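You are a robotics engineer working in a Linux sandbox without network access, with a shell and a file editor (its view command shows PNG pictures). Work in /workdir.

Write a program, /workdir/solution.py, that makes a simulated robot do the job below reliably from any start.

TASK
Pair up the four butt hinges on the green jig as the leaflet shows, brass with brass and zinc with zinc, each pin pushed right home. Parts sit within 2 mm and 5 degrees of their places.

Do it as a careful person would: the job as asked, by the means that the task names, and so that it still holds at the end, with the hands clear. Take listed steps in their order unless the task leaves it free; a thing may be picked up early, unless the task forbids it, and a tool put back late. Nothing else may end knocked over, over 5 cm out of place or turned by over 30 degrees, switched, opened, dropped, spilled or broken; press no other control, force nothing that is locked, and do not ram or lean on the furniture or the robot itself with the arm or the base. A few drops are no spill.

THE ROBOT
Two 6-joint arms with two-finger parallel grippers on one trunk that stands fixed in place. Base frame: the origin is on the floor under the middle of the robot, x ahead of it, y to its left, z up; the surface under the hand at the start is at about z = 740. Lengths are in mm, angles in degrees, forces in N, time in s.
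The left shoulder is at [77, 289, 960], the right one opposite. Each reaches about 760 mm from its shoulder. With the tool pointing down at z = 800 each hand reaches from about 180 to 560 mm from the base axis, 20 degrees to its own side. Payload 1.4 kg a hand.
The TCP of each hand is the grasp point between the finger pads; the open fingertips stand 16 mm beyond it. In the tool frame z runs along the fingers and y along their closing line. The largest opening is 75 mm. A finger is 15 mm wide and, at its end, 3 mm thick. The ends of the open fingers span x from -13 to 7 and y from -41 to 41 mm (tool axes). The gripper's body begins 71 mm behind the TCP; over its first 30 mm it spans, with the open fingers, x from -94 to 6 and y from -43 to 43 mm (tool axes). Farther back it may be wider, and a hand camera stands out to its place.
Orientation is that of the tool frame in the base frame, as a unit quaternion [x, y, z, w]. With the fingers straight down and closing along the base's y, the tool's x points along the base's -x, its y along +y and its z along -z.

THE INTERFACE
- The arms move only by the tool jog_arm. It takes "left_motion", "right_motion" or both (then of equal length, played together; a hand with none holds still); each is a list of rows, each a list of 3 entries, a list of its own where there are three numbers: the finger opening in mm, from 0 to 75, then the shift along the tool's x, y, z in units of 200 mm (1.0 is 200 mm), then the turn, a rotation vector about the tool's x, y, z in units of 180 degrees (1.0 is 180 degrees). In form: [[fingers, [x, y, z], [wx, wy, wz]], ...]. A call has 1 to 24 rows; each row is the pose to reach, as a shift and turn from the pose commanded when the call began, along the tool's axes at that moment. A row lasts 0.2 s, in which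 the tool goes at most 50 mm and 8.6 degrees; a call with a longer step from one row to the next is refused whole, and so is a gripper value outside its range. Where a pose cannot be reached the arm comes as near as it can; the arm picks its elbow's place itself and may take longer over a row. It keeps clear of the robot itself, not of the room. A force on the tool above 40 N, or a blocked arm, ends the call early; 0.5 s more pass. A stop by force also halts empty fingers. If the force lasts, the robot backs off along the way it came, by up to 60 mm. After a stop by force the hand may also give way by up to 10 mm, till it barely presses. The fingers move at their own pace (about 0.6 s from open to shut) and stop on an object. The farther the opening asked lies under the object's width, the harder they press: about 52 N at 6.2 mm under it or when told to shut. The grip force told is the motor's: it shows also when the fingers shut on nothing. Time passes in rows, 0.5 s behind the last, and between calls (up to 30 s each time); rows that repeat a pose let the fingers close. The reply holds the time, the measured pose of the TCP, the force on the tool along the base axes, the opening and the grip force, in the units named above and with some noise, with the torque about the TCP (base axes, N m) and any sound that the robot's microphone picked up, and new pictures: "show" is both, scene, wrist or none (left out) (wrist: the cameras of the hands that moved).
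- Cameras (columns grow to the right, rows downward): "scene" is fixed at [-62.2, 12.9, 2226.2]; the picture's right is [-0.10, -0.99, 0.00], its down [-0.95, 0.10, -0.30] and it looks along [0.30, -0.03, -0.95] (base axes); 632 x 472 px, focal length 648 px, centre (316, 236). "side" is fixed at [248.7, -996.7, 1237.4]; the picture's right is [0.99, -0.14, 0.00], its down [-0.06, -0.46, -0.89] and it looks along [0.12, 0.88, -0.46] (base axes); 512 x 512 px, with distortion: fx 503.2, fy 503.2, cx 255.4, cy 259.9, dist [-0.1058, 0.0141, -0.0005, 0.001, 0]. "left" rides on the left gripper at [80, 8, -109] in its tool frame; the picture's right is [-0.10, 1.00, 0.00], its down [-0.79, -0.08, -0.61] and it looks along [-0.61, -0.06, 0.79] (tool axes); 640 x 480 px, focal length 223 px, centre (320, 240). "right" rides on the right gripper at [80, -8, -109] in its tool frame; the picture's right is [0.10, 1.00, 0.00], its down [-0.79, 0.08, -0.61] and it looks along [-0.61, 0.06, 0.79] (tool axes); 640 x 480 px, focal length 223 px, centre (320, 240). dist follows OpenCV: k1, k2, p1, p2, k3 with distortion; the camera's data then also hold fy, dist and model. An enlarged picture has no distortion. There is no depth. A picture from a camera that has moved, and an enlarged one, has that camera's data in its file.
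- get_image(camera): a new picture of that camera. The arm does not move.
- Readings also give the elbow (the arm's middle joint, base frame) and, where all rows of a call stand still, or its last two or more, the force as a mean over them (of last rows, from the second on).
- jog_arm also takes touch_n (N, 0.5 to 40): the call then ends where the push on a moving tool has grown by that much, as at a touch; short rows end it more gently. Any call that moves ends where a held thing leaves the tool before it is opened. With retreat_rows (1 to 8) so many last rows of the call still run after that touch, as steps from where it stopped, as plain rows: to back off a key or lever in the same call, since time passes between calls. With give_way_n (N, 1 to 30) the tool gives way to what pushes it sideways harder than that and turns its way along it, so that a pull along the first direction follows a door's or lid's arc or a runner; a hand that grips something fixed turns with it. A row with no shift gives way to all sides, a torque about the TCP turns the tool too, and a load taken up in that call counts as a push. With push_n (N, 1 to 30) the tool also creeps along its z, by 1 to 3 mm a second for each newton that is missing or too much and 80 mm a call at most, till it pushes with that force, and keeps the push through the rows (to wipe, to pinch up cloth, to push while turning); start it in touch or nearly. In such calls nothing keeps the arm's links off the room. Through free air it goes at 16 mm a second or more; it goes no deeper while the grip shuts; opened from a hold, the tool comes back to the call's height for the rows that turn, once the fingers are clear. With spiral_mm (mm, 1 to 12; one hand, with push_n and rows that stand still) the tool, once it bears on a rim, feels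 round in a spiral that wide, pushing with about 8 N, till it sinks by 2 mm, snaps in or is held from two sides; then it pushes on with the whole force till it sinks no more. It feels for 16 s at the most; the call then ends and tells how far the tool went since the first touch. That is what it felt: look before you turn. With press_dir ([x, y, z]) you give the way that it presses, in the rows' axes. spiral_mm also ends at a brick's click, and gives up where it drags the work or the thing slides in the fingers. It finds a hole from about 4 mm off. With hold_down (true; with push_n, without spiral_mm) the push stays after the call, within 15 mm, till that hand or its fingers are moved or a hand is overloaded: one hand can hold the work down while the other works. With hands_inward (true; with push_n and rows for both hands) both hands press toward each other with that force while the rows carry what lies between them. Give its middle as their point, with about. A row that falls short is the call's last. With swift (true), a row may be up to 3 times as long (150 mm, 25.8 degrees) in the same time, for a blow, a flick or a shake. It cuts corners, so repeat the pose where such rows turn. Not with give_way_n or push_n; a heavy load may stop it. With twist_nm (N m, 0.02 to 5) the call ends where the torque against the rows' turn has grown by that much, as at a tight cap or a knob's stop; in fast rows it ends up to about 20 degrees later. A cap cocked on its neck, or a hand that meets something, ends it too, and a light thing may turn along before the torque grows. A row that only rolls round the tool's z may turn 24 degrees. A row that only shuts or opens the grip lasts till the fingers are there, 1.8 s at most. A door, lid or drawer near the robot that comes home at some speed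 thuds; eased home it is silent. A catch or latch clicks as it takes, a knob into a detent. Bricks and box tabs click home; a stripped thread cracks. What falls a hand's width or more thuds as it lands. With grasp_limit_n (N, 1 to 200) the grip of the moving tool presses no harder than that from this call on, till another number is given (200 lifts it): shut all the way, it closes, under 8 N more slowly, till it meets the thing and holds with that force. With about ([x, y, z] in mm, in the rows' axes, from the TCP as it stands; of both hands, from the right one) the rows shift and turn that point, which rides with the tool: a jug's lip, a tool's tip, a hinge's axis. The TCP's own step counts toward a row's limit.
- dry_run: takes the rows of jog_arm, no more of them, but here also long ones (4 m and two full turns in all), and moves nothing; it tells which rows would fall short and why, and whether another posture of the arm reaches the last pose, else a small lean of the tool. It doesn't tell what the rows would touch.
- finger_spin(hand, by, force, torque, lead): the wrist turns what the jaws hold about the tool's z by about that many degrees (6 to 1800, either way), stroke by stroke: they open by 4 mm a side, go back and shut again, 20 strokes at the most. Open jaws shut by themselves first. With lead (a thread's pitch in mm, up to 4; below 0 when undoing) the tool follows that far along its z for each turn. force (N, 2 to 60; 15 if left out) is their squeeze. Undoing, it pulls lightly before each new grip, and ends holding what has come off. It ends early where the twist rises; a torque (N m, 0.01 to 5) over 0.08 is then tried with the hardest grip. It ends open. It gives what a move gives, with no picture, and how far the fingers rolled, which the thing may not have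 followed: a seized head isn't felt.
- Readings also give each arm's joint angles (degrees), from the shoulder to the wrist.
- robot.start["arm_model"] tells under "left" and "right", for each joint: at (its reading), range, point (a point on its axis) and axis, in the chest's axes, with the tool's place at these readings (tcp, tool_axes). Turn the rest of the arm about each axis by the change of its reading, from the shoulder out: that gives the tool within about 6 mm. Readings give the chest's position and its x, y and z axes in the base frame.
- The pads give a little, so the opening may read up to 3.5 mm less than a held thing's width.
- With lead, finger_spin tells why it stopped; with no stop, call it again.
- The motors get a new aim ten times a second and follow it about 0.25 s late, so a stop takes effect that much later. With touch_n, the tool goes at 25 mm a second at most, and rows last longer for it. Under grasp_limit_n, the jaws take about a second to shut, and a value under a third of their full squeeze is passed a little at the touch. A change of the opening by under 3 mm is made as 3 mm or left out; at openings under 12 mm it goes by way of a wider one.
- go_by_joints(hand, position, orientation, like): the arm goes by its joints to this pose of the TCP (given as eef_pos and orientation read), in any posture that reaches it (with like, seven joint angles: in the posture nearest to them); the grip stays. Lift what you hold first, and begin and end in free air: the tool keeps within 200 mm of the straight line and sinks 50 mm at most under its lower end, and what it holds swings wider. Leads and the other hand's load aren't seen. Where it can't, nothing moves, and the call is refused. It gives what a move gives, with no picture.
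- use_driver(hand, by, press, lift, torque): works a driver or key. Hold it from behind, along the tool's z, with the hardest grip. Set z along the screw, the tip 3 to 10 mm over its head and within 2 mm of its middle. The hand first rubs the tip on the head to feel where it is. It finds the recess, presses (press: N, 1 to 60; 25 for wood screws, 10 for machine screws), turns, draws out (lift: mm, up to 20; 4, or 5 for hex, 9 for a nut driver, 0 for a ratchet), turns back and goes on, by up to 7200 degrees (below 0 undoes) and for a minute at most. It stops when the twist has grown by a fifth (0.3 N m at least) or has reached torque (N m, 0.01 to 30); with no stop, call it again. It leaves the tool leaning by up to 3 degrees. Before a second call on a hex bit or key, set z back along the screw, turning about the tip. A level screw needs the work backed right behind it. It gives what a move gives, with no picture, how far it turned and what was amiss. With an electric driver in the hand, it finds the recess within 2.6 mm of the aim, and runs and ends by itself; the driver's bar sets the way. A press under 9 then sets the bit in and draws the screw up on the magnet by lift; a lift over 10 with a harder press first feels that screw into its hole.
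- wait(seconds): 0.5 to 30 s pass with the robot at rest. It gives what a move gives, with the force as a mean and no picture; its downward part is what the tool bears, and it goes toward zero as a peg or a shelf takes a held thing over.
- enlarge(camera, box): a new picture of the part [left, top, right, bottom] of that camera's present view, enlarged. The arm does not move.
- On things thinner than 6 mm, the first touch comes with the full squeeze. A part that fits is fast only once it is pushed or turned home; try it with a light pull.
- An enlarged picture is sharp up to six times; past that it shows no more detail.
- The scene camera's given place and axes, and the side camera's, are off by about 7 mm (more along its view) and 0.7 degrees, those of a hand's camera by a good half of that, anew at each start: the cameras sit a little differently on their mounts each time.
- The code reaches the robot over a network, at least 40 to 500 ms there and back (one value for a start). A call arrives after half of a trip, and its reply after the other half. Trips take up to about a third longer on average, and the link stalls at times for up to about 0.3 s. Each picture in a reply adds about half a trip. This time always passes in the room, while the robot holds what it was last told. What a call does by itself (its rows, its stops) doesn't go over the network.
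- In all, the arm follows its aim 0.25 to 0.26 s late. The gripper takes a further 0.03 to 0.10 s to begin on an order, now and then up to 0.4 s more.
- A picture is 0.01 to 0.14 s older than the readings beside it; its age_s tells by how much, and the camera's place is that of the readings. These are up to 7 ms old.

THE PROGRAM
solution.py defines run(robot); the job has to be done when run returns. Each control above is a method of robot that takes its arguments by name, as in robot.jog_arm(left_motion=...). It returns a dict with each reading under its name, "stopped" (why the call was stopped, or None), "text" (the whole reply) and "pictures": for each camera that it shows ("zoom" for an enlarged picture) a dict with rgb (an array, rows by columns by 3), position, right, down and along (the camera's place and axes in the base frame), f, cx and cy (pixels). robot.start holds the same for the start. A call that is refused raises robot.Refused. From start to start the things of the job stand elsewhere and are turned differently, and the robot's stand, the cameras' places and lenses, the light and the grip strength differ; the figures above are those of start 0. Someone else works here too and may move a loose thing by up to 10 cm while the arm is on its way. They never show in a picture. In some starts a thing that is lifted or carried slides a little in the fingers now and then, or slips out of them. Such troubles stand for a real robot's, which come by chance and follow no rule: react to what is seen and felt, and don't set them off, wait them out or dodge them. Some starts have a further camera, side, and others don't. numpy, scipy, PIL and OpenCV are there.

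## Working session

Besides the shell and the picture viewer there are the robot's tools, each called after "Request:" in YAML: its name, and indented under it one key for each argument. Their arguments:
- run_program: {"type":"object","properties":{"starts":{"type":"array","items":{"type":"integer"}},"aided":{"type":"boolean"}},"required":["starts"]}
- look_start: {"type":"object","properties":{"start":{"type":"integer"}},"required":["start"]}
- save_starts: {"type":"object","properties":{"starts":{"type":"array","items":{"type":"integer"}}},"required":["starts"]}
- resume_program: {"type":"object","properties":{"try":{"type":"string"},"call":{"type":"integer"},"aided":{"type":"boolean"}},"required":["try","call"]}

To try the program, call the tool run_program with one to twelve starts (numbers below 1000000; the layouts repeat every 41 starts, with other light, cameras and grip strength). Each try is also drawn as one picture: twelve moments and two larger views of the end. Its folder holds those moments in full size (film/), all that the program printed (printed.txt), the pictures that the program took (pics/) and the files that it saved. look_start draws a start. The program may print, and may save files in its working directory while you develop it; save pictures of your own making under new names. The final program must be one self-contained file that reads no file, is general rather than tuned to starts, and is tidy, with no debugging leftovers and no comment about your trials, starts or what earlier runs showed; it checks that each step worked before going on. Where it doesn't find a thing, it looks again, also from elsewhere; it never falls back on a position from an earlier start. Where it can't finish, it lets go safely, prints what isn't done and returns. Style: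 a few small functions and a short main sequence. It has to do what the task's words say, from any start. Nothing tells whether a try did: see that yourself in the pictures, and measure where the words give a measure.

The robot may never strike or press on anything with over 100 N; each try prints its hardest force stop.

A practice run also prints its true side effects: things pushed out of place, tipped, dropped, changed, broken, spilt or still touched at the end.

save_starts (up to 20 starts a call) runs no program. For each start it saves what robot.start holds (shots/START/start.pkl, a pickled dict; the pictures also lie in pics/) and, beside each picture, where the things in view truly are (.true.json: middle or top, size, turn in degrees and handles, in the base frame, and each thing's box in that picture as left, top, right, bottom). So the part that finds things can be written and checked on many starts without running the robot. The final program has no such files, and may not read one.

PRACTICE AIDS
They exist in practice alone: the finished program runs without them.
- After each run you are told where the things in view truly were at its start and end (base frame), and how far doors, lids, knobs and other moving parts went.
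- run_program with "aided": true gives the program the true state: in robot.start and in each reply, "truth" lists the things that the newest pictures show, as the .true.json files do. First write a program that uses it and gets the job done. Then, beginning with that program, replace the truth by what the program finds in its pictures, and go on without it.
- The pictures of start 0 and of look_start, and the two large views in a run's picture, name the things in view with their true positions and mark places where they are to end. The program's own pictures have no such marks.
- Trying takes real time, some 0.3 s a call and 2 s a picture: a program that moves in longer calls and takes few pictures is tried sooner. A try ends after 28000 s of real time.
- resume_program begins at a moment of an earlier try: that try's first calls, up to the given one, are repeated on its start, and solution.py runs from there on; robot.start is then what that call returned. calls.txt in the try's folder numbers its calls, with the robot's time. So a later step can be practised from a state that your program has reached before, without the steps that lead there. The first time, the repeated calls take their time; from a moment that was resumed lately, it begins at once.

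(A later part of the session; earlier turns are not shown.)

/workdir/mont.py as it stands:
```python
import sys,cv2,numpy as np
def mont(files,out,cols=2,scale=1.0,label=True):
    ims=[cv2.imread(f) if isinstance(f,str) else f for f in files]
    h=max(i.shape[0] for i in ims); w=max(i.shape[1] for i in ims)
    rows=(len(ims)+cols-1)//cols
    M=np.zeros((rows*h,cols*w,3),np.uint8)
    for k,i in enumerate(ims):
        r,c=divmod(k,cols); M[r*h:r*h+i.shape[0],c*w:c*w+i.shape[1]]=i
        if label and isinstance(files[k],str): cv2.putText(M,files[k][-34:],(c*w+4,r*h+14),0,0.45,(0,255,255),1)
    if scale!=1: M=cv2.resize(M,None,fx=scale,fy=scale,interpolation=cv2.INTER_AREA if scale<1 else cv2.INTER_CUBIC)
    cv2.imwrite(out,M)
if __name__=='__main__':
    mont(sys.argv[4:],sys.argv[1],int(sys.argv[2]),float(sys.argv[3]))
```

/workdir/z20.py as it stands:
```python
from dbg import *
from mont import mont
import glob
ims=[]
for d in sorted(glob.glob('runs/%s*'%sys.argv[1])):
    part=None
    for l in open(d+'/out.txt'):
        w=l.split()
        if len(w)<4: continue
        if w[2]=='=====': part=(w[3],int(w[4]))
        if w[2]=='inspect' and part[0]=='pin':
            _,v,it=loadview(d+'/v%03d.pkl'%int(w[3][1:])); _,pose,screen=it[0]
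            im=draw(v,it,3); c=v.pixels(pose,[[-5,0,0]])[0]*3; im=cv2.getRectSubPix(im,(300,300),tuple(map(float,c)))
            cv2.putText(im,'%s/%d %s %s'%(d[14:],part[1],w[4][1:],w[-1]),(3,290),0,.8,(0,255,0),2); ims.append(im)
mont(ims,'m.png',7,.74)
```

```bash
cd /workdir && grep -n "=====" runs/022_start17/out.txt | head -12; cat > part.sh <<'E'
# sh part.sh RUNDIR kind n
awk -v k=$2 -v n=$3 '$3=="====="{on=($4==k && $5==n)} on' runs/$1/out.txt
E
sh part.sh 022_start17 pin 0 | cut -c1-420; sh part.sh 022_start15 one 1 | cut -c1-120 | grep -v held
```

```text
5:  48 c16 =====  two 0
22:  92 c38 =====  two 1
49: 154 c72 =====  two 2
66: 197 c94 =====  two 3
83: 239 c116 =====  one 0
107: 316 c154 =====  one 1
126: 365 c179 =====  one 2
147: 421 c206 =====  one 3
164: 471 c228 =====  pin 0
180: 506 c247 =====  pin 1
202: 581 c279 =====  pin 2
222: 648 c308 =====  pin 3
 471 c228 =====  pin 0
 471 c229 survey #129 [rest (540.1 292.6 740.0|y-6.7 p0.0 r0.0) 0.53]
 471 c229 parts #130
 471 c230 parts #131 [(502.1 272.6 766.0|y-6.8 p-0.0 r0.0) 0.48 brass] [(507.9 321.2 766.0|y-5.1 p-0.0 r0.0) 0.48 brass]
 471 c231 parts #132
 471 c232 parts #133
 471 c233 parts #134 [(588.1 319.6 747.0|y171.3 p4.8 r-12.3) 0.44 zinc] [(805.3 139.0 747.0|y-77.9 p8.9 r-0.1) 0.35 zinc] [(592.5 317.2 747.1|y-101.9 p-4.0 r0.1) 0.30 zinc]
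 471 c234 parts #135
 471 c235 parts #136
 471 c236 parts #137 [(724.6 -48.1 747.0|y91.0 p-3.6 r-0.2) 0.48 zinc] [(732.1 -30.8 747.3|y77.8 p-1.8 r-0.4) 0.32 zinc] [(806.4 123.1 747.0|y-75.9 p10.0 r-0.7) 0.31 zinc]
 471 c237 parts #138 [(363.0 521.0 747.0|y-90.1 p-0.3 r0.0) 0.41 zinc] [(347.6 562.4 747.0|y-88.7 p-1.2 r0.0) 0.35 zinc]
 471 c238 parts #139 [(565.3 333.7 747.0|y-169.9 p9.5 r-0.7) 0.37 brass] [(442.5 472.8 747.0|y-91.2 p-2.1 r0.0) 0.36 zinc] [(444.0 509.4 746.9|y-92.1 p-0.6 r0.0) 0.35 zinc]
 471 c239 parts #140 [(658.5 542.3 747.0|y-94.9 p-1.5 r-0.0) 0.38 zinc] [(724.9 339.8 747.0|y-86.0 p-1.5 r0.0) 0.36 zinc]
 492 c241 parts #141 [(397.8 166.7 746.9|y-95.1 p-10.3 r1.4) 0.49 zinc]
 496 c243 parts #142
 501 c245 parts #143 [(436.5 343.3 747.0|y-92.0 p-1.2 r-0.1) 0.64 zinc] [(428.4 520.1 747.0|y-91.4 p-6.7 r-0.2) 0.35 zinc]
 322 c167 =====  one 1
 322 c168 survey #94 [one (299.4 292.3 740.0|y165.4 p0.0 r-0.0) 0.83] [rest (546.8 229.8 740.0|y2.7 p-0.0 r0.0) 0.54]
 322 c168 parts #95 [(299.4 292.3 740.0|y165.4 p0.0 r-0.0) 0.83 brass]
 322 c168 plan  [4.14 (1.1 -0.0 19.3|y-0.0 p5.0 r180.0) (285.1 314.5 740.0|y80.0 p0.0 r0.0)]
 335 c171 locate #96 (299.8 287.6 738.5|y165.2 p0.0 r0.4) 0.78 1
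 338 c173 locate #97 (300.1 288.2 738.5|y165.3 p-0.2 r-0.0) 0.76 1
 339 c174 down  (-0.5 -1.3 -1.5|y-0.1 p-0.2 r0.2)
 341 c175 gripped  13.70 (-0.3 0.0 -1.3|y-0.2 p-0.1 r-0.3)
 354 c183 plan  [0.00 (-3.4 0.0 19.8|y180.0 p15.0 r180.0) None]
 364 c187 locate #100 (283.1 314.8 739.5|y79.4 p-0.7 r0.7) 0.83 1
 366 c189 locate #101 (282.8 314.3 739.5|y79.4 p-0.6 r0.8) 0.85 1
 368 c190 down  (-0.0 -1.2 -1.2|y-0.2 p0.2 r0.0)
 370 c191 gripped  13.30 (-0.5 -2.1 -1.3|y-0.3 p0.0 r0.3)
 381 c197 home #104 (1.0 4.7 24.2|y-0.1 p0.1 r0.3) 0.70 (434.6 -107.5 772.1|y0.2 p-0.1 r0.0)
 384 c199 home #106 (-0.5 -0.7 18.4|y0.0 p0.2 r-0.0) 0.70 (434.6 -107.5 773.0|y0.3 p-0.2 r-0.1)
 387 c201 home #108 (-1.1 -3.4 13.6|y-0.1 p0.2 r-0.6) 0.55 (434.6 -107.5 771.2|y0.2 p-0.1 r0.1)
 393 c204 home #110 (-0.4 1.0 21.8|y0.2 p0.4 r0.1) 0.70 (434.4 -107.8 772.4|y0.3 p-0.2 r-0.1)
 396 c206 home #112 (0.3 -1.3 18.7|y-0.2 p0.1 r0.0) 0.69 (434.8 -107.5 772.7|y0.2 p-0.2 r-0.1)
 399 c208 home #114 (-0.7 1.6 16.8|y0.3 p0.1 r-0.0) 0.70 (434.3 -107.6 772.4|y0.1 p-0.2 r-0.0)
 402 c210 home #116 (0.1 -0.5 18.0|y-0.0 p-0.1 r0.2) 0.70 (434.7 -107.6 772.5|y0.2 p-0.2 r-0.0)
 405 c212 home #118 (0.8 -3.8 14.1|y-0.3 p-0.9 r-0.6) 0.55 (434.9 -107.3 771.7|y0.3 p0.0 r-0.1)
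 411 c215 home #120 (1.1 2.3 23.9|y0.2 p0.3 r-0.2) 0.71 (434.5 -107.5 772.5|y0.2 p-0.1 r-0.1)
 414 c217 home #122 (-1.2 -2.9 20.3|y0.0 p0.6 r-0.5) 0.70 (434.7 -107.7 773.1|y0.2 p-0.2 r-0.1)
 417 c219 home #124 (0.9 1.8 16.9|y0.1 p-0.5 r0.5) 0.70 (434.4 -107.5 772.7|y0.1 p-0.2 r-0.0)
 420 c221 home #126 (-0.3 -0.6 18.8|y-0.2 p-0.1 r-0.1) 0.70 (434.7 -107.8 772.5|y0.2 p-0.2 r-0.1)
 423 c223 home #128 (-1.5 -0.3 14.6|y-0.1 p-0.0 r0.1) 0.66 (434.8 -107.2 771.4|y0.3 p-0.1 r0.0)
 425 c225 home #130 (-1.3 -1.5 14.6|y-0.3 p0.1 r-0.3) 0.56 (435.1 -107.3 771.4|y0.5 p-0.2 r0.2)
 431 c228 home #132 (-1.6 -0.3 22.9|y0.5 p0.8 r0.4) 0.71 (434.5 -107.5 772.3|y0.2 p-0.2 r-0.1)
 434 c230 home #134 (1.6 0.3 17.7|y-0.2 p-0.1 r-0.2) 0.69 (434.7 -107.8 772.8|y0.3 p-0.2 r-0.1)
 437 c232 home #136 (-1.4 1.2 17.2|y-0.0 p-0.0 r0.3) 0.70 (434.4 -107.7 772.5|y0.2 p-0.3 r-0.0)
 440 c234 home #138 (0.9 -1.0 18.7|y0.3 p-0.1 r-0.2) 0.70 (434.5 -107.6 772.7|y0.2 p-0.2 r-0.1)
 443 c236 home #140 (0.5 -0.9 20.0|y-0.1 p-0.1 r-0.2) 0.70 (434.7 -107.5 772.1|y0.2 p-0.3 r0.0)
 446 c238 home #142 (-0.8 -1.1 13.7|y-0.2 p0.0 r-0.3) 0.57 (434.8 -107.4 771.4|y0.2 p-0.1 r0.1)
 449 c240 wide  0.52
 449 c240 home #144 (-1.8 -3.2 5.2|y-0.1 p-0.0 r-0.5) 0.52 (435.4 -106.5 771.9|y0.3 p0.0 r0.0)
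 461 c243 home #146 (0.7 2.7 25.2|y0.4 p1.2 r-0.2) 0.54 (434.5 -107.6 772.1|y0.2 p-0.3 r-0.0)
 466 c245 wide  0.50
 466 c245 home #148 (-1.9 0.5 14.4|y-0.2 p0.3 r0.3) 0.50 (434.7 -107.9 773.3|y0.2 p-0.1 r-0.1)
 476 c247 home #150 (0.6 0.7 18.3|y0.2 p-0.0 r0.3) 0.53 (434.4 -107.7 772.7|y0.2 p-0.2 r0.0)
 481 c249 wide  0.51
 481 c249 home #152 (3.7 -7.5 7.7|y-0.1 p-1.4 r-1.2) 0.51 (434.4 -107.3 772.1|y0.2 p-0.1 r0.0)
 492 c252 home #154 (0.4 -0.1 27.6|y-0.1 p0.9 r-0.5) 0.53 (434.5 -107.6 772.4|y0.1 p-0.1 r-0.0)
 497 c254 wide  0.50
 497 c254 home #156 (-0.8 -0.3 15.8|y0.1 p-0.1 r0.3) 0.50 (434.6 -107.7 772.7|y0.1 p-0.2 r0.1)
 507 c256 wide  0.52
 507 c256 home #158 (0.7 -0.9 18.5|y0.1 p-0.0 r-0.1) 0.52 (434.5 -107.6 772.7|y0.2 p-0.1 r-0.1)
 518 c258 home #160 (1.2 -1.5 20.9|y0.0 p-0.3 r-0.3) 0.52 (434.5 -107.5 772.4|y0.1 p-0.2 r0.1)
 522 c260 wide  0.51
 522 c260 home #162 (-1.4 1.8 16.6|y-0.1 p0.2 r-0.1) 0.51 (434.7 -107.8 772.4|y0.3 p-0.1 r0.0)
 533 c262 home #164 (1.2 -0.8 18.1|y0.1 p-0.1 r0.0) 0.52 (434.2 -107.8 772.6|y0.1 p-0.1 r-0.1)
 538 c264 wide  0.51
 538 c264 home #166 (-0.7 -0.5 18.3|y-0.2 p0.1 r0.1) 0.51 (434.6 -107.6 772.5|y0.2 p-0.1 r-0.0)
 547 c266 home #168 (1.5 -4.2 5.7|y0.0 p-0.7 r-0.7) 0.53 (435.2 -106.6 771.4|y0.4 p-0.0 r0.2)
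 553 c269 wide  0.52
 553 c269 home #170 (1.0 1.6 22.8|y0.2 p1.0 r0.1) 0.52 (434.6 -107.7 772.0|y0.2 p-0.2 r0.0)
 562 c271 home #172 (0.1 0.2 18.9|y0.0 p0.0 r-0.2) 0.52 (434.8 -108.1 773.0|y0.2 p-0.3 r-0.0)
 567 c273 home #174 (-0.3 0.0 1.0|y0.3 p-0.7 r0.4) 0.52 (434.5 -107.9 772.2|y0.3 p-0.1 r-0.0)
 572 c276 wide  0.51
 572 c276 home #175 (-0.7 -0.6 -1.0|y-0.0 p0.2 r0.0) 0.51 (435.2 -107.3 773.3|y0.3 p-0.3 r-0.1)
 572 c276 inspect #176 (-0.2 -0.0 0.1|y0.3 p-0.0 r-0.1) 0.77
```

```bash
cd /workdir && sh v.sh 022_start15 3 0.8 108 142 144 146 174 176; cp m.png m1.png; sh v.sh 022_start17 2 1 129 131 143; cat v.sh
```

```text
#!/bin/sh
# v.sh rundir cols scale n1 n2 ...
d=$1; c=$2; s=$3; shift 3; f=""; for n in "$@"; do f="$f $(printf 'v%03d.jpg' $n)"; done
cd /workdir/runs/$d* && python3 /workdir/mont.py /workdir/m.png $c $s $f
```

View /workdir/m1.png

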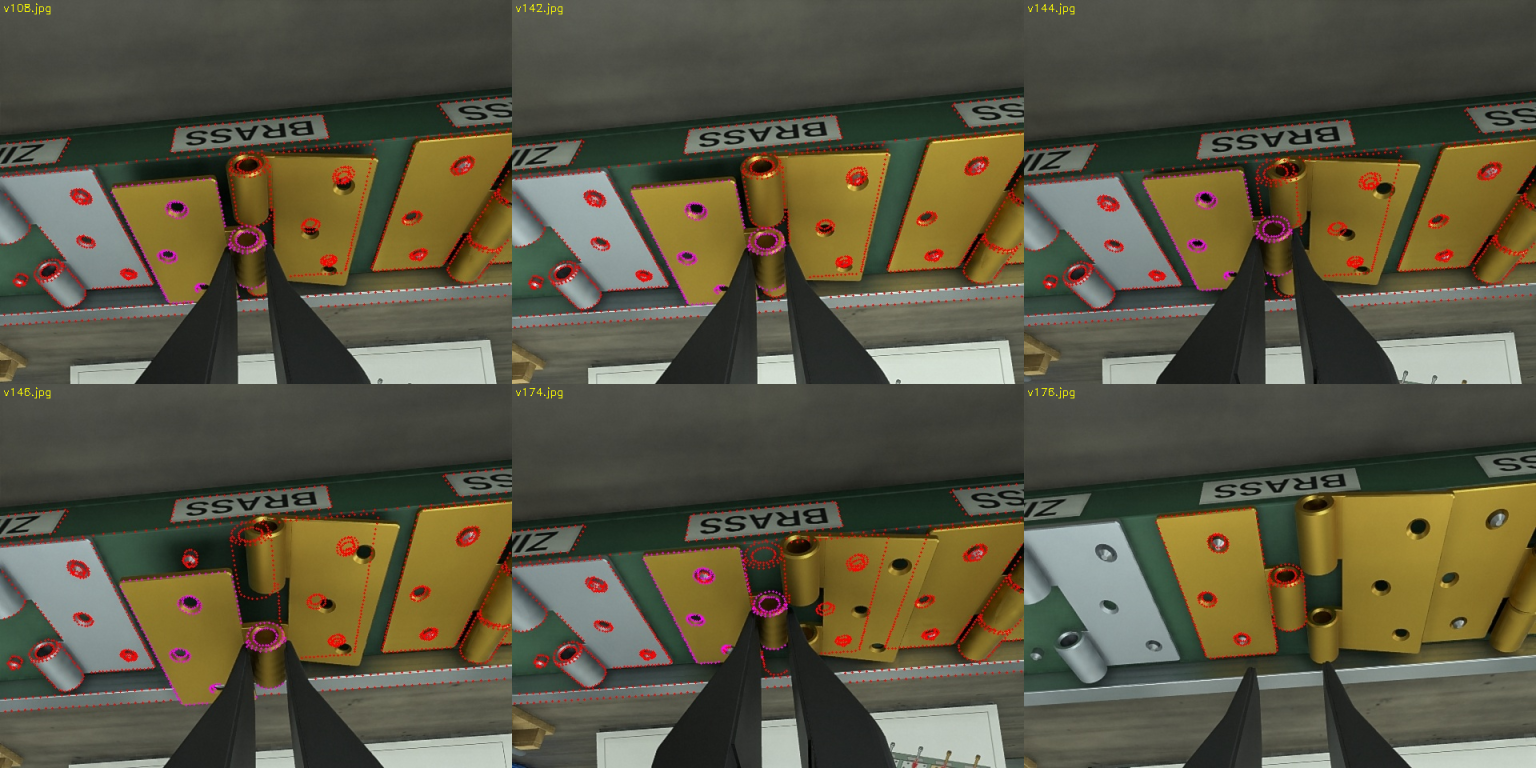

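View /workdir/m.png

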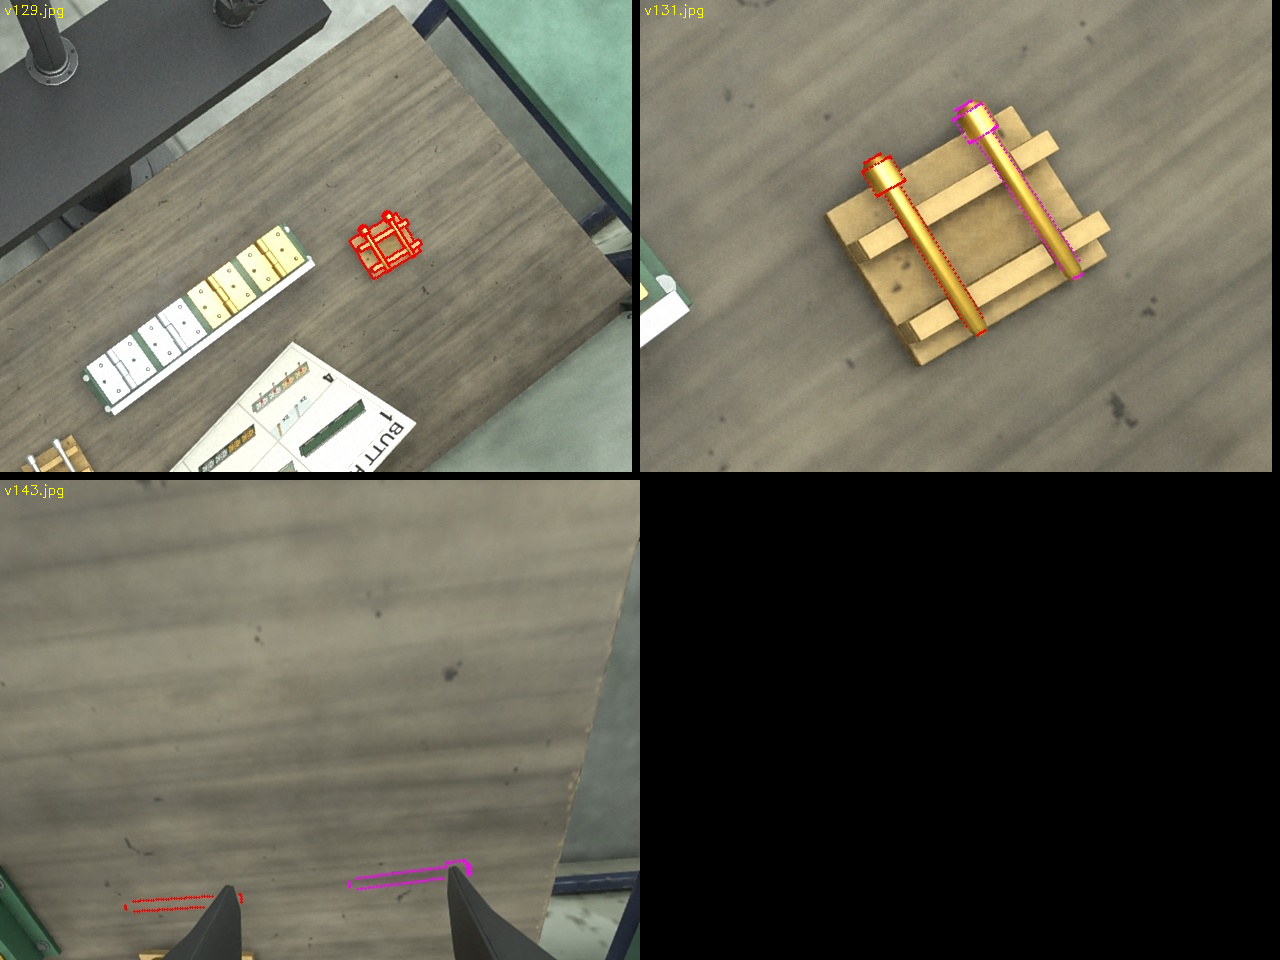

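```bash
cd /workdir && cat desc.py; python3 desc.py 019 022 | cut -c1-260
```

```text
import sys,glob,re,numpy as np
rows={'two':[],'one':[],'pin':[]}; errs={'two':[],'one':[],'pin':[]}
for pat in sys.argv[1:]:
  for d in sorted(glob.glob('runs/%s*'%pat)):
    kind=None; prev=None; pc=0; k=0
    for l in open(d+'/out.txt'):
        w=l.split()
        if len(w)<3: continue
        if w[2]=='=====': kind=w[3]; prev=None; k=0
        if w[2]=='home':
            v=[float(x) for x in re.findall(r'-?\d+\.\d',l[l.index('('):l.index(')')])]
            c=int(w[1][1:])
            if kind=='pin': low=v[0]>-75
            else: low=v[2]<(6.2 if kind=='two' else 14.45) and prev is not None and abs(prev[0])<1.2 and k>=2 and (v[2]<3 or abs(prev[2]-(10 if kind=='two' else 18))<3)
            if low and prev is not None: rows[kind].append((d[-6:],prev,v)); prev=None; k=0
            elif not low and (v[2]>6 or kind=='pin'):
                prev=v; errs[kind].append((k,v)); k+=1
for kind in rows:
    r=rows[kind]; ok=[(v[2]<1.6 if kind!='pin' else v[0]>-68) for _,p,v in r]
    print(kind,len(r),'ok',sum(ok),'| failed:',' '.join('(%.1f,%.1f,%.0f>%.1f,%.1f,%.1f)'%(*p[:3],*v[:3]) for (d,p,v),o in zip(r,ok) if not o))
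    for k in range(5):
        e=np.array([v[:3] for kk,v in errs[kind] if kk==k])
        if len(e)>2: print('   pass',k,len(e),'mean',e.mean(0).round(1),'sd',e.std(0).round(1))
two 65 ok 56 | failed: (-0.5,0.8,9>-2.2,1.1,5.8) (-0.6,0.7,10>-0.3,0.7,4.0) (-0.9,-0.1,10>-2.4,0.0,5.6) (0.4,0.6,10>-0.4,0.5,4.0) (-0.1,0.6,9>0.1,-0.0,2.1) (0.1,0.4,9>-0.2,0.2,3.8) (-0.3,-0.7,9>-0.6,0.6,4.1) (0.2,-0.1,10>-2.3,0.2,5.4) (-0.4,0.1,10>-0.4,0.1,3.9
   pass 0 67 mean [-1.2 -0.1 13.2] sd [2.  2.7 2.7]
   pass 1 67 mean [ 0.1 -0.  10.2] sd [1.  0.7 1.6]
   pass 2 27 mean [ 0.3  0.2 10.3] sd [1.1 0.7 2. ]
   pass 3 13 mean [ 0.4 -0.7 10.7] sd [1.2 1.  1.7]
   pass 4 8 mean [-0.1  0.6 10.1] sd [0.7 1.1 1.4]
one 94 ok 50 | failed: (0.6,0.8,20>0.1,-0.1,3.0) (-0.2,-0.5,19>-1.1,-1.0,14.1) (0.1,-0.4,19>-0.8,-1.5,13.5) (-0.5,-0.4,18>-0.8,-0.5,14.4) (-0.2,0.4,19>-1.1,0.4,14.4) (0.6,0.9,18>1.8,-0.6,13.6) (-0.1,0.1,19>-1.7,-0.1,14.3) (0.2,0.2,17>-1.2,0.1,14.2) (0.6,0.7,18
   pass 0 99 mean [-0.6  0.4 23.3] sd [1.8 2.3 3.5]
   pass 1 98 mean [-0.  -0.1 18. ] sd [1.2 0.7 1.9]
   pass 2 65 mean [ 0.  -0.  18.3] sd [1.  0.8 2.1]
   pass 3 40 mean [-0.1  0.1 18. ] sd [1.2 0.7 1.8]
   pass 4 27 mean [ 0.2 -0.1 18. ] sd [1.2 0.8 2. ]
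pin 61 ok 58 | failed: (-88.5,-8.2,3>-72.5,3.5,-7.5) (-78.3,0.6,0>-68.8,-1.0,-0.6) (-88.6,0.2,-1>-71.1,-0.1,-0.6)
   pass 0 65 mean [-89.4   0.1  -0.7] sd [3.3 3.9 2.7]
   pass 1 62 mean [-80.9  -0.    0.5] sd [1.3 0.8 0.9]
   pass 2 28 mean [-80.3  -0.    0.4] sd [2.2 0.9 1.3]
   pass 3 19 mean [-81.4  -0.3  -0. ] sd [3.8 0.9 1.1]
   pass 4 15 mean [-82.4  -0.7   0.2] sd [3.3 2.8 1.2]
```

```bash
cd /workdir && sh part.sh 022_start8 pin 3 | cut -c1-250 | grep -v held; echo; sh part.sh 022_start18 pin 3 | cut -c1-120; echo;  sh part.sh 022_start15 pin 2 | cut -c1-160 | grep -v held
```

```text
 808 c396 =====  pin 3
 808 c397 survey #222 [rest (572.0 -224.2 740.0|y-31.6 p0.0 r0.0) 0.52]
 808 c397 parts #223
 808 c398 parts #224 [(554.8 -184.3 766.0|y-31.4 p0.0 r0.0) 0.48 zinc]
 808 c399 parts #225 [(443.0 -142.8 747.1|y-92.6 p2.8 r-0.1) 0.41 zinc] [(401.8 -141.7 747.0|y16.9 p7.3 r0.1) 0.32 zinc]
 808 c400 parts #226 [(576.7 -286.2 747.0|y57.2 p4.8 r0.1) 0.54 zinc] [(558.9 -274.9 747.0|y59.1 p-2.0 r0.0) 0.53 zinc]
 808 c400 plan  [0.17 (-12.3 0.0 11.3|y180.0 p10.0 r180.0) None]
 822 c403 locate #227 (587.8 -235.3 788.9|y-121.5 p-0.6 r-0.1) 0.73 16
 822 c403 plan  [5.66 (-2.5 -0.0 11.5|y-0.0 p25.0 r180.0) (420.8 -193.8 747.0|y-60.0 p0.0 r0.0)]
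 830 c406 locate #228 (596.4 -239.4 787.9|y-121.8 p-5.7 r-0.0) 0.60 16
 836 c408 locate #229 (599.8 -238.6 803.9|y-121.9 p5.8 r-0.0) 0.64 16
 843 c409 down  (1.8 -1.2 0.4|y-0.3 p0.1 r0.0)
 844 c410 gripped  0.00 (2.2 -0.9 0.4|y-0.2 p0.1 r-0.0)
station 4, zinc pin: it is not in the fingers
 857 c416 =====  pin 3
 857 c417 survey #230 [rest (572.0 -224.2 740.0|y-31.6 p0.0 r0.0) 0.52]
 857 c417 strays #231 [(106.9 -398.3 747.0|y123.6 p1.0 r-0.0) 0.19] [(140.9 -328.0 747.0|y-166.3 p0.8 r-0.0) 0.04]
 857 c417 parts #232
 857 c418 parts #233 [(554.8 -184.4 766.0|y-31.5 p0.0 r0.0) 0.49 zinc]
 857 c419 parts #234 [(441.9 -143.2 747.0|y-89.1 p2.2 r0.1) 0.39 zinc] [(414.1 -147.5 747.0|y-87.8 p0.4 r0.1) 0.32 zinc] [(399.9 -137.5 747.2|y14.2 p4.2 r-0.0) 0.32 zinc]
 857 c420 parts #235 [(576.8 -286.2 747.0|y57.2 p5.6 r-0.5) 0.53 zinc] [(541.2 -264.0 747.0|y58.8 p-2.2 r0.1) 0.43 zinc]
 857 c420 plan  [1.72 (-12.3 1.2 11.2|y-178.9 p9.9 r-173.9) None]
 876 c423 locate #236 (601.9 -214.7 776.8|y-121.1 p-6.2 r0.3) 0.79 16
 876 c423 plan  [7.62 (-2.5 -1.2 11.5|y2.8 p24.9 r-173.4) (420.8 -193.8 747.0|y-60.0 p0.0 r0.0)]
 884 c426 locate #237 (563.9 -289.7 782.4|y58.3 p1.2 r-0.4) 0.75 12
 884 c426 plan  [0.38 (-12.3 0.0 11.3|y180.0 p10.0 r180.0) None]
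 889 c428 locate #238 (569.8 -281.2 761.4|y56.8 p-30.7 r0.1) 0.53 16
station 4, zinc pin: it is not where it was
 900 c430 =====  pin 3
 900 c431 survey #239 [rest (572.0 -224.2 740.0|y-31.6 p0.0 r0.0) 0.53]
 900 c431 strays #240 [(173.4 -126.7 747.0|y4.5 p-1.6 r0.0) 0.09] [(106.8 -360.3 747.0|y146.6 p-0.9 r-0.0) 0.06] [(198.0 -80.6 747.0|y-5.1 p-3.4 r0.0) 0.05] [(105.8 -349.8 747.0|y-130.0 p0.0 r0.0) 0.00]
 900 c431 parts #241
 900 c432 parts #242 [(554.8 -184.3 766.0|y-31.5 p0.0 r0.0) 0.46 zinc]
 900 c433 parts #243 [(431.0 -143.3 747.0|y-87.4 p0.5 r0.0) 0.45 zinc] [(453.9 -143.1 747.0|y-89.5 p4.0 r-0.1) 0.37 zinc]
 900 c434 parts #244 [(576.7 -286.3 747.0|y57.2 p4.9 r0.9) 0.57 zinc]
 900 c434 plan  [1.83 (-12.3 1.2 11.2|y-178.9 p9.9 r-173.9) None]
 916 c437 locate #245 (590.0 -253.1 798.6|y-121.4 p-3.3 r-1.0) 0.70 16
 916 c437 plan  [6.66 (-0.4 -0.0 11.4|y-0.0 p30.0 r180.0) (420.8 -193.8 747.0|y-60.0 p0.0 r0.0)]
 926 c440 locate #246 (588.4 -263.2 806.4|y-119.4 p-20.6 r-1.7) 0.53 16
station 4, zinc pin: it is not where it was
 936 c442 =====  pin 3
 936 c443 survey #247 [rest (572.0 -224.2 740.0|y-31.6 p0.0 r0.0) 0.52]
 936 c443 strays #248 [(154.6 -93.9 747.0|y160.2 p-6.6 r-0.1) 0.11] [(182.2 -104.2 747.0|y-19.9 p-6.6 r-0.0) 0.07] [(105.2 -360.5 747.0|y145.3 p-0.2 r-0.0) 0.04] [(178.8 -113.2 747.0|y-40.0 p-2.8 r-0.0) 0.04]
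 936 c443 parts #249
 936 c444 parts #250 [(554.8 -184.4 766.0|y-31.4 p-0.0 r0.0) 0.48 zinc]
 936 c445 parts #251 [(396.9 -132.7 747.0|y10.8 p-4.4 r0.1) 0.38 zinc] [(441.9 -143.0 747.0|y-84.9 p2.2 r-0.2) 0.37 zinc]
 936 c446 parts #252 [(576.9 -286.1 747.0|y57.0 p6.3 r-0.6) 0.57 zinc]
 936 c446 plan  [1.78 (-12.3 1.2 11.2|y-178.9 p9.9 r-173.9) None]
 953 c449 locate #253 (591.4 -248.0 795.5|y-121.5 p-2.2 r0.5) 0.77 16
 953 c449 plan  [6.12 (-2.5 -0.0 11.5|y-0.0 p25.0 r180.0) (420.8 -193.8 747.0|y-60.0 p0.0 r0.0)]
 962 c452 locate #254 (597.0 -246.5 807.4|y-121.7 p-2.5 r0.5) 0.51 16
station 4, zinc pin: it is not where it was
 973 c455 =====  pin 3
 973 c456 survey #255 [rest (572.0 -224.2 740.0|y-31.6 p-0.0 r0.0) 0.53]
 973 c456 strays #256 [(155.3 -92.6 747.0|y159.4 p-5.6 r-0.0) 0.12] [(182.6 -104.1 747.0|y-24.6 p-6.8 r-0.0) 0.09] [(185.9 -93.5 747.0|y5.2 p-0.6 r-0.0) 0.08] [(106.3 -337.2 747.0|y166.4 p-0.5 r-0.0) 0.06]
 973 c456 parts #257
 973 c457 parts #258 [(554.8 -184.3 766.0|y-31.5 p-0.0 r0.0) 0.49 zinc]
 973 c458 parts #259 [(445.6 -143.3 747.0|y-89.5 p2.2 r0.2) 0.45 zinc] [(399.6 -142.7 747.0|y15.9 p-5.3 r-0.2) 0.35 zinc]
 973 c459 parts #260 [(577.0 -286.0 746.9|y56.9 p6.6 r30.5) 0.55 zinc]
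 973 c460 parts #261 [(671.7 -245.1 747.0|y-90.2 p-2.7 r-0.7) 0.67 zinc]
station 4, zinc pin: there is no way to grasp it
 988 c462 =====  pin 3
 988 c463 survey #262 [rest (572.0 -224.3 740.0|y-31.5 p0.0 r0.0) 0.53]
 988 c463 strays #263 [(186.6 -89.9 747.0|y-19.9 p2.9 r-0.0) 0.13] [(156.7 -96.2 746.8|y158.1 p-6.3 r0.1) 0.12] [(163.3 -52.9 747.0|y177.2 p-7.2 r-0.1) 0.12] [(184.1 -50.4 747.0|y-102.9 p0.9 r0.0) 0.12] [(192.5 -58.2 747.0|y-5.2 p-7.6 r-0.0) 0.09]
 988 c463 parts #264
 988 c464 parts #265 [(554.8 -184.4 766.0|y-31.4 p-0.0 r0.0) 0.49 zinc]
 988 c465 parts #266 [(441.3 -142.8 747.0|y-89.8 p1.1 r-0.1) 0.37 zinc] [(401.4 -137.6 746.9|y14.2 p9.1 r-0.0) 0.36 zinc] [(410.2 -141.3 747.1|y-87.2 p-0.8 r0.0) 0.34 zinc]
 988 c466 parts #267 [(566.1 -279.0 747.0|y59.2 p-2.2 r0.1) 0.53 zinc]
 988 c466 plan  [0.18 (-12.3 0.0 11.3|y180.0 p10.0 r180.0) None]
1006 c469 locate #268 (588.2 -254.7 797.4|y-121.5 p1.6 r-0.1) 0.69 16
1006 c469 plan  [5.64 (-2.5 -0.0 11.5|y-0.0 p25.0 r180.0) (420.8 -193.8 747.0|y-60.0 p0.0 r0.0)]
1016 c472 locate #269 (586.6 -260.7 806.3|y-119.8 p-18.9 r-0.6) 0.52 16
station 4, zinc pin: it is not where it was
1026 c474 =====  pin 3
1026 c475 survey #270 [rest (572.0 -224.3 740.0|y-31.6 p0.0 r0.0) 0.52]
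1026 c475 strays #271 [(188.8 -18.7 747.0|y19.0 p5.2 r-0.0) 0.14] [(668.5 -385.3 747.0|y-5.6 p-11.9 r0.1) 0.10] [(772.2 -452.0 747.0|y100.3 p-4.2 r-0.0) 0.08] [(637.2 -381.5 747.0|y-179.6 p-6.6 r-0.0) 0.07] [(763.0 -478.4 747.0|y-100.3 p-5.0 r0.0) 0.
1026 c475 parts #272
1026 c476 parts #273 [(554.8 -184.4 766.0|y-31.4 p0.0 r0.0) 0.49 zinc]
1026 c477 parts #274 [(412.1 -143.8 747.0|y-91.8 p-0.2 r0.1) 0.38 zinc] [(446.3 -140.6 747.0|y-91.2 p-4.5 r0.0) 0.37 zinc] [(400.7 -136.3 746.9|y13.4 p8.2 r-0.1) 0.33 zinc]
1026 c478 parts #275 [(576.8 -286.2 747.0|y57.1 p5.8 r-0.8) 0.58 zinc] [(596.6 -211.6 747.0|y-108.5 p2.1 r0.1) 0.39 brass]
1026 c479 parts #276 [(671.7 -245.2 747.1|y-90.0 p-1.7 r-10.9) 0.66 zinc]
station 4, zinc pin: there is no way to grasp it
1042 c481 =====  pin 3
1042 c482 survey #277 [rest (572.0 -224.2 740.0|y-31.6 p0.0 r0.0) 0.52]
1042 c482 strays #278 [(103.9 -372.6 747.0|y138.1 p1.2 r-0.0) 0.17] [(178.5 -54.6 747.0|y179.5 p-3.3 r0.0) 0.13] [(192.3 -58.9 747.0|y-5.0 p-4.3 r0.0) 0.08] [(189.6 -43.8 747.0|y13.8 p-2.4 r0.0) 0.06]
1042 c482 parts #279
1042 c483 parts #280 [(554.8 -184.4 766.0|y-31.5 p0.0 r0.0) 0.51 zinc]
1042 c483 plan  [0.18 (-12.3 0.0 11.3|y180.0 p10.0 r180.0) None]
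1056 c485 locate #281 (554.6 -183.5 766.7|y-31.7 p0.1 r-0.0) 0.88 1
1060 c487 locate #282 (554.4 -182.8 766.8|y-31.6 p0.5 r-0.0) 0.85 1
1062 c488 down  (0.1 -0.1 -1.4|y0.1 p0.1 r-0.0)
1063 c489 gripped  12.70 (0.4 -0.5 -0.1|y-0.1 p0.3 r0.4)
1074 c495 home #285 (-88.2 -1.0 1.7|y0.3 p-0.2 r-0.2) 0.60 (436.1 100.6 769.1|y0.2 p-0.0 r0.2)
1080 c497 home #287 (-81.4 -1.6 -0.0|y-0.1 p0.4 r-0.0) 0.62 (436.0 100.7 769.9|y0.1 p-0.0 r0.3)
1086 c499 home #289 (-82.6 1.9 1.7|y-0.2 p0.0 r-0.0) 0.62 (437.0 100.7 769.0|y0.4 p-0.1 r0.3)
1092 c501 home #291 (-79.6 -0.5 1.1|y0.1 p-0.3 r-0.1) 0.61 (436.5 100.2 769.0|y0.2 p-0.0 r0.2)
1098 c503 home #293 (-59.6 0.3 0.5|y-0.1 p-0.2 r-0.3) 0.62 (435.8 100.1 769.3|y0.3 p0.0 r0.3)
1103 c505 home #294 (-41.3 -0.3 0.0|y0.0 p-0.5 r-0.3) 0.62 (436.0 99.9 769.0|y0.3 p0.2 r0.3)
1107 c507 home #295 (-21.1 -0.3 0.4|y0.1 p0.0 r-0.3) 0.64 (436.0 100.2 769.6|y0.4 p-0.0 r0.3)
1118 c512 home #296 (1.6 -2.7 -1.4|y-0.1 p0.0 r-0.0) 0.65 (434.1 103.0 771.1|y0.5 p-0.0 r0.3)
1118 c512 inspect #297 (-0.7 -0.0 0.0|y-0.1 p0.0 r-0.0) 0.59
real 1607.734214067459

 842 c380 =====  pin 3
 842 c381 survey #209 [rest (672.5 -194.5 740.0|y-18.9 p0.0 r0.0) 0.50]
 842 c381 parts #210
 842 c382 parts #211 [(647.1 -158.3 766.0|y-18.9 p0.0 r0.0) 0.64 zinc]
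 842 c382 plan  [3.05 (-13.9 0.0 11.0|y180.0 p35.0 r180.0) None]
 856 c385 locate #212 (646.1 -156.7 764.4|y-19.5 p-0.3 r0.0) 0.87 1
 859 c387 locate #213 (646.9 -155.1 765.1|y-19.4 p-0.1 r0.0) 0.90 1
 861 c388 down  (-1.1 -0.3 -0.6|y0.3 p-0.2 r0.4)
 863 c389 gripped  12.50 (-2.2 0.9 -0.1|y0.3 p-0.4 r0.2)
 865 c391 held #214 (-1.5 -0.0 -1.8|y-0.2 p0.4 r-0.0) 0.91
 874 c395 held #215 (0.2 0.0 -0.0|y0.0 p-0.2 r-0.0) 0.74
 874 c395 home #216 (-95.3 -2.5 -0.3|y0.5 p0.5 r-0.4) 0.57 (541.4 100.1 767.2|y-0.4 p-0.2 r-0.1)
 880 c397 held #217 (-0.1 0.0 0.0|y0.0 p0.1 r-0.0) 0.76
 880 c397 home #218 (-79.8 0.1 1.3|y0.0 p-0.1 r0.1) 0.56 (541.4 99.9 767.6|y-0.5 p-0.2 r-0.1)
 886 c399 held #219 (-0.2 -0.0 -0.0|y0.2 p0.5 r-0.0) 0.78
 886 c399 home #220 (-63.5 -0.4 1.1|y0.1 p0.7 r-0.3) 0.56 (541.3 99.9 767.6|y-0.3 p-0.3 r-0.1)
 890 c401 home #221 (-42.8 -0.3 -0.2|y0.2 p0.2 r-0.1) 0.55 (540.8 99.9 767.5|y-0.3 p-0.2 r-0.1)
 895 c403 home #222 (-21.0 -0.2 0.0|y0.1 p0.2 r-0.2) 0.56 (540.9 100.2 767.9|y-0.3 p-0.2 r-0.1)
 906 c408 home #223 (1.6 -2.2 -1.4|y-0.0 p0.1 r0.0) 0.60 (539.2 102.4 769.2|y-0.2 p-0.3 r-0.1)
 906 c408 inspect #224 (-3.3 -0.4 0.3|y0.1 p0.2 r0.0) 0.58
 926 c416 home #225 (0.1 0.1 0.2|y-0.0 p0.0 r-0.1) 0.61 (539.0 102.3 769.4|y-0.2 p-0.3 r0.0)
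 926 c416 inspect #226 (-1.2 -0.4 0.4|y0.2 p0.1 r0.0) 0.54
 946 c424 home #227 (-0.2 0.3 0.0|y-0.0 p-0.1 r0.0) 0.60 (539.1 102.1 769.3|y-0.2 p-0.2 r0.0)
 946 c424 inspect #228 (-1.4 -0.5 0.3|y0.1 p0.1 r0.0) 0.61
 966 c432 home #229 (-0.1 -0.0 0.0|y0.1 p0.1 r-0.1) 0.61 (539.4 102.1 769.7|y-0.2 p-0.3 r0.2)
 966 c432 inspect #230 (-1.2 -0.3 0.4|y-0.0 p0.2 r-0.0) 0.54
Not done: the pin of station 4 is in its bore, but not right home
real 1449.9269759654999

 844 c396 =====  pin 2
 844 c397 survey #247 [rest (596.7 -349.8 740.0|y1.1 p0.0 r-0.0) 0.59]
 844 c397 parts #248
 844 c398 parts #249 [(561.8 -375.6 766.0|y1.8 p0.0 r-0.0) 0.68 zinc] [(560.8 -325.6 766.0|y1.8 p0.0 r-0.0) 0.64 zinc]
 844 c398 plan  [0.00 (-12.6 0.0 11.5|y180.0 p15.0 r180.0) None]
 854 c400 locate #250 (561.5 -325.5 772.4|y1.3 p0.1 r-0.0) 0.82 1
 856 c402 locate #251 (561.9 -326.1 771.8|y1.2 p-0.1 r-0.0) 0.83 1
 858 c403 down  (-0.8 -1.3 0.4|y0.2 p0.3 r0.2)
 860 c404 gripped  12.50 (-0.7 -0.0 2.2|y-0.0 p0.2 r0.3)
 870 c410 wide  0.41
 870 c410 home #254 (-84.5 -10.3 0.0|y0.5 p0.3 r-0.4) 0.41 (432.6 -90.9 773.1|y-0.9 p-0.1 r0.0)
 882 c412 wide  0.41
 882 c412 home #256 (-81.1 1.3 0.8|y0.1 p-0.1 r-0.0) 0.41 (432.6 -90.2 773.0|y-0.5 p-0.0 r0.1)
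 895 c414 wide  0.39
 895 c414 home #258 (-81.2 0.2 0.6|y-0.2 p-0.5 r0.1) 0.39 (432.6 -90.2 773.0|y-0.5 p0.0 r0.2)
station 3, zinc pin: the hand does not see the jig
 922 c421 =====  pin 2
 922 c422 survey #259 [rest (596.6 -350.0 740.0|y1.3 p-0.0 r-0.0) 0.60]
 922 c422 strays #260 [(188.9 -699.5 747.0|y116.4 p-2.5 r-0.0) 0.34] [(625.2 -332.7 747.0|y-178.8 p1.1 r0.0) 0.32] [(142.4 -659.1 747.0|y-105.7 p4.7 r-0.3) 0.28
 922 c422 plan  [4.81 (-6.4 -0.0 11.5|y-0.0 p15.0 r180.0) (267.3 -550.6 747.0|y20.0 p0.0 r0.0)]
 934 c425 locate #261 (149.4 -632.3 747.0|y-67.1 p2.4 r-0.1) 0.44 16
station 3, zinc pin: it is not where it was
 942 c427 =====  pin 2
 942 c428 survey #262 [rest (596.6 -350.0 740.0|y1.3 p-0.0 r-0.0) 0.60]
 942 c428 strays #263 [(566.5 -334.0 747.0|y2.4 p-1.2 r0.2) 0.42] [(126.9 -699.2 747.0|y-84.4 p2.3 r0.0) 0.35] [(143.5 -671.5 747.0|y-102.3 p0.1 r-0.0) 0.26]
 942 c428 plan  [0.00 (-12.6 0.0 11.5|y180.0 p15.0 r180.0) None]
 955 c431 locate #264 (559.6 -326.7 772.4|y0.9 p-0.0 r0.2) 0.83 1
 955 c431 plan  [0.00 (-12.6 0.0 11.5|y180.0 p15.0 r180.0) None]
 958 c434 locate #265 (560.9 -326.6 773.9|y0.8 p-0.1 r0.2) 0.85 1
 961 c436 locate #266 (559.8 -326.4 771.7|y0.7 p-0.0 r0.2) 0.87 1
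 963 c437 down  (-2.2 1.4 -2.1|y0.1 p0.1 r-0.3)
 964 c438 gripped  12.50 (-2.3 1.7 -2.1|y0.2 p-0.1 r-0.4)
 975 c444 wide  0.40
 975 c444 home #269 (-89.9 -2.0 1.6|y-0.0 p-0.2 r0.0) 0.40 (433.5 -89.6 772.7|y-0.4 p-0.1 r0.2)
station 3, zinc pin: the hand does not see the jig
1000 c451 =====  pin 2
1000 c452 survey #270 [rest (596.6 -349.2 740.0|y1.0 p-0.0 r-0.0) 0.51]
1000 c452 strays #271 [(568.5 -329.2 747.0|y0.5 p1.0 r6.3) 0.56]
1000 c452 plan  [0.00 (-12.6 0.0 11.5|y180.0 p15.0 r180.0) None]
1012 c455 locate #272 (559.5 -321.2 776.1|y1.0 p0.0 r6.3) 0.89 1
1012 c455 plan  [0.00 (-12.6 0.0 11.5|y180.0 p15.0 r180.0) None]
1015 c458 locate #273 (559.4 -320.7 777.8|y1.0 p-0.2 r6.3) 0.87 1
1018 c460 locate #274 (559.2 -320.7 775.9|y0.9 p-0.0 r6.3) 0.86 1
1021 c461 down  (-0.2 -3.1 -0.9|y-0.2 p-0.2 r0.3)
1022 c462 gripped  12.50 (0.5 -3.0 -0.4|y-0.2 p-0.1 r0.3)
1033 c468 wide  0.40
1033 c468 home #277 (-92.7 -2.3 0.7|y-0.1 p-0.1 r-0.5) 0.40 (433.8 -89.4 772.5|y-0.1 p-0.2 r0.3)
station 3, zinc pin: the hand does not see the jig
1060 c475 =====  pin 2
1060 c476 survey #278 [rest (596.6 -349.8 740.0|y1.2 p-0.0 r0.0) 0.57]
1060 c476 strays #279 [(564.8 -333.1 747.0|y-0.3 p1.3 r0.8) 0.45] [(181.8 -696.1 747.0|y99.1 p-2.1 r0.0) 0.34] [(110.2 -693.2 747.1|y-152.1 p4.4 r-0.0) 0.32] [(
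1060 c476 parts #280
1060 c477 parts #281 [(556.1 -325.8 766.0|y1.1 p-0.0 r0.0) 0.70 zinc] [(561.8 -375.4 766.0|y1.8 p-0.0 r0.0) 0.68 zinc]
1060 c477 plan  [0.00 (-12.6 0.0 11.5|y180.0 p15.0 r180.0) None]
1073 c479 locate #282 (556.6 -325.5 772.1|y0.7 p0.1 r0.0) 0.81 1
1076 c481 locate #283 (557.1 -326.3 771.6|y0.5 p0.3 r0.0) 0.83 1
1078 c482 down  (-0.2 0.8 -2.3|y0.1 p-0.1 r0.1)
1079 c483 gripped  12.50 (-0.3 0.8 -2.0|y0.1 p-0.1 r0.1)
1090 c489 wide  0.40
1090 c489 home #286 (-90.2 -2.5 0.7|y0.1 p0.2 r-0.4) 0.40 (433.7 -89.2 772.3|y-0.1 p0.0 r0.4)
1103 c491 wide  0.42
1103 c491 home #288 (-80.8 -0.1 1.4|y0.5 p-0.0 r0.3) 0.42 (432.8 -90.2 773.0|y-0.5 p0.0 r0.1)
1115 c493 wide  0.43
1115 c493 home #290 (-65.8 -0.1 0.5|y0.2 p-0.5 r-0.2) 0.43 (433.3 -90.9 772.9|y-0.5 p0.0 r0.1)
1126 c495 wide  0.46
1126 c495 home #291 (-43.2 0.0 0.8|y0.0 p-0.1 r-0.5) 0.46 (433.7 -91.4 772.7|y-0.5 p0.1 r0.2)
1136 c497 wide  0.48
1136 c497 home #292 (-25.2 0.0 1.2|y0.0 p0.6 r-0.2) 0.48 (434.3 -92.2 772.5|y-0.5 p0.1 r0.1)
1153 c502 home #293 (0.0 -1.2 -2.4|y-0.2 p0.1 r-0.1) 0.54 (434.1 -90.8 775.0|y-0.3 p-0.0 r0.1)
1153 c502 inspect #294 (-0.5 -0.5 0.0|y0.2 p0.1 r0.0) 0.57
```

```bash
cd /workdir && sh v.sh 022_start8 3 0.8 224 226 227 236 237 261; cp m.png m1.png; sh v.sh 022_start18 2 1.2 224 226 228 230; python3 - <<'E'
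import cv2
im=cv2.imread('/workdir/m.png'); print(im.shape)
E
python3 z20.py 022_start18
```

```text
(1152, 1536, 3)
```

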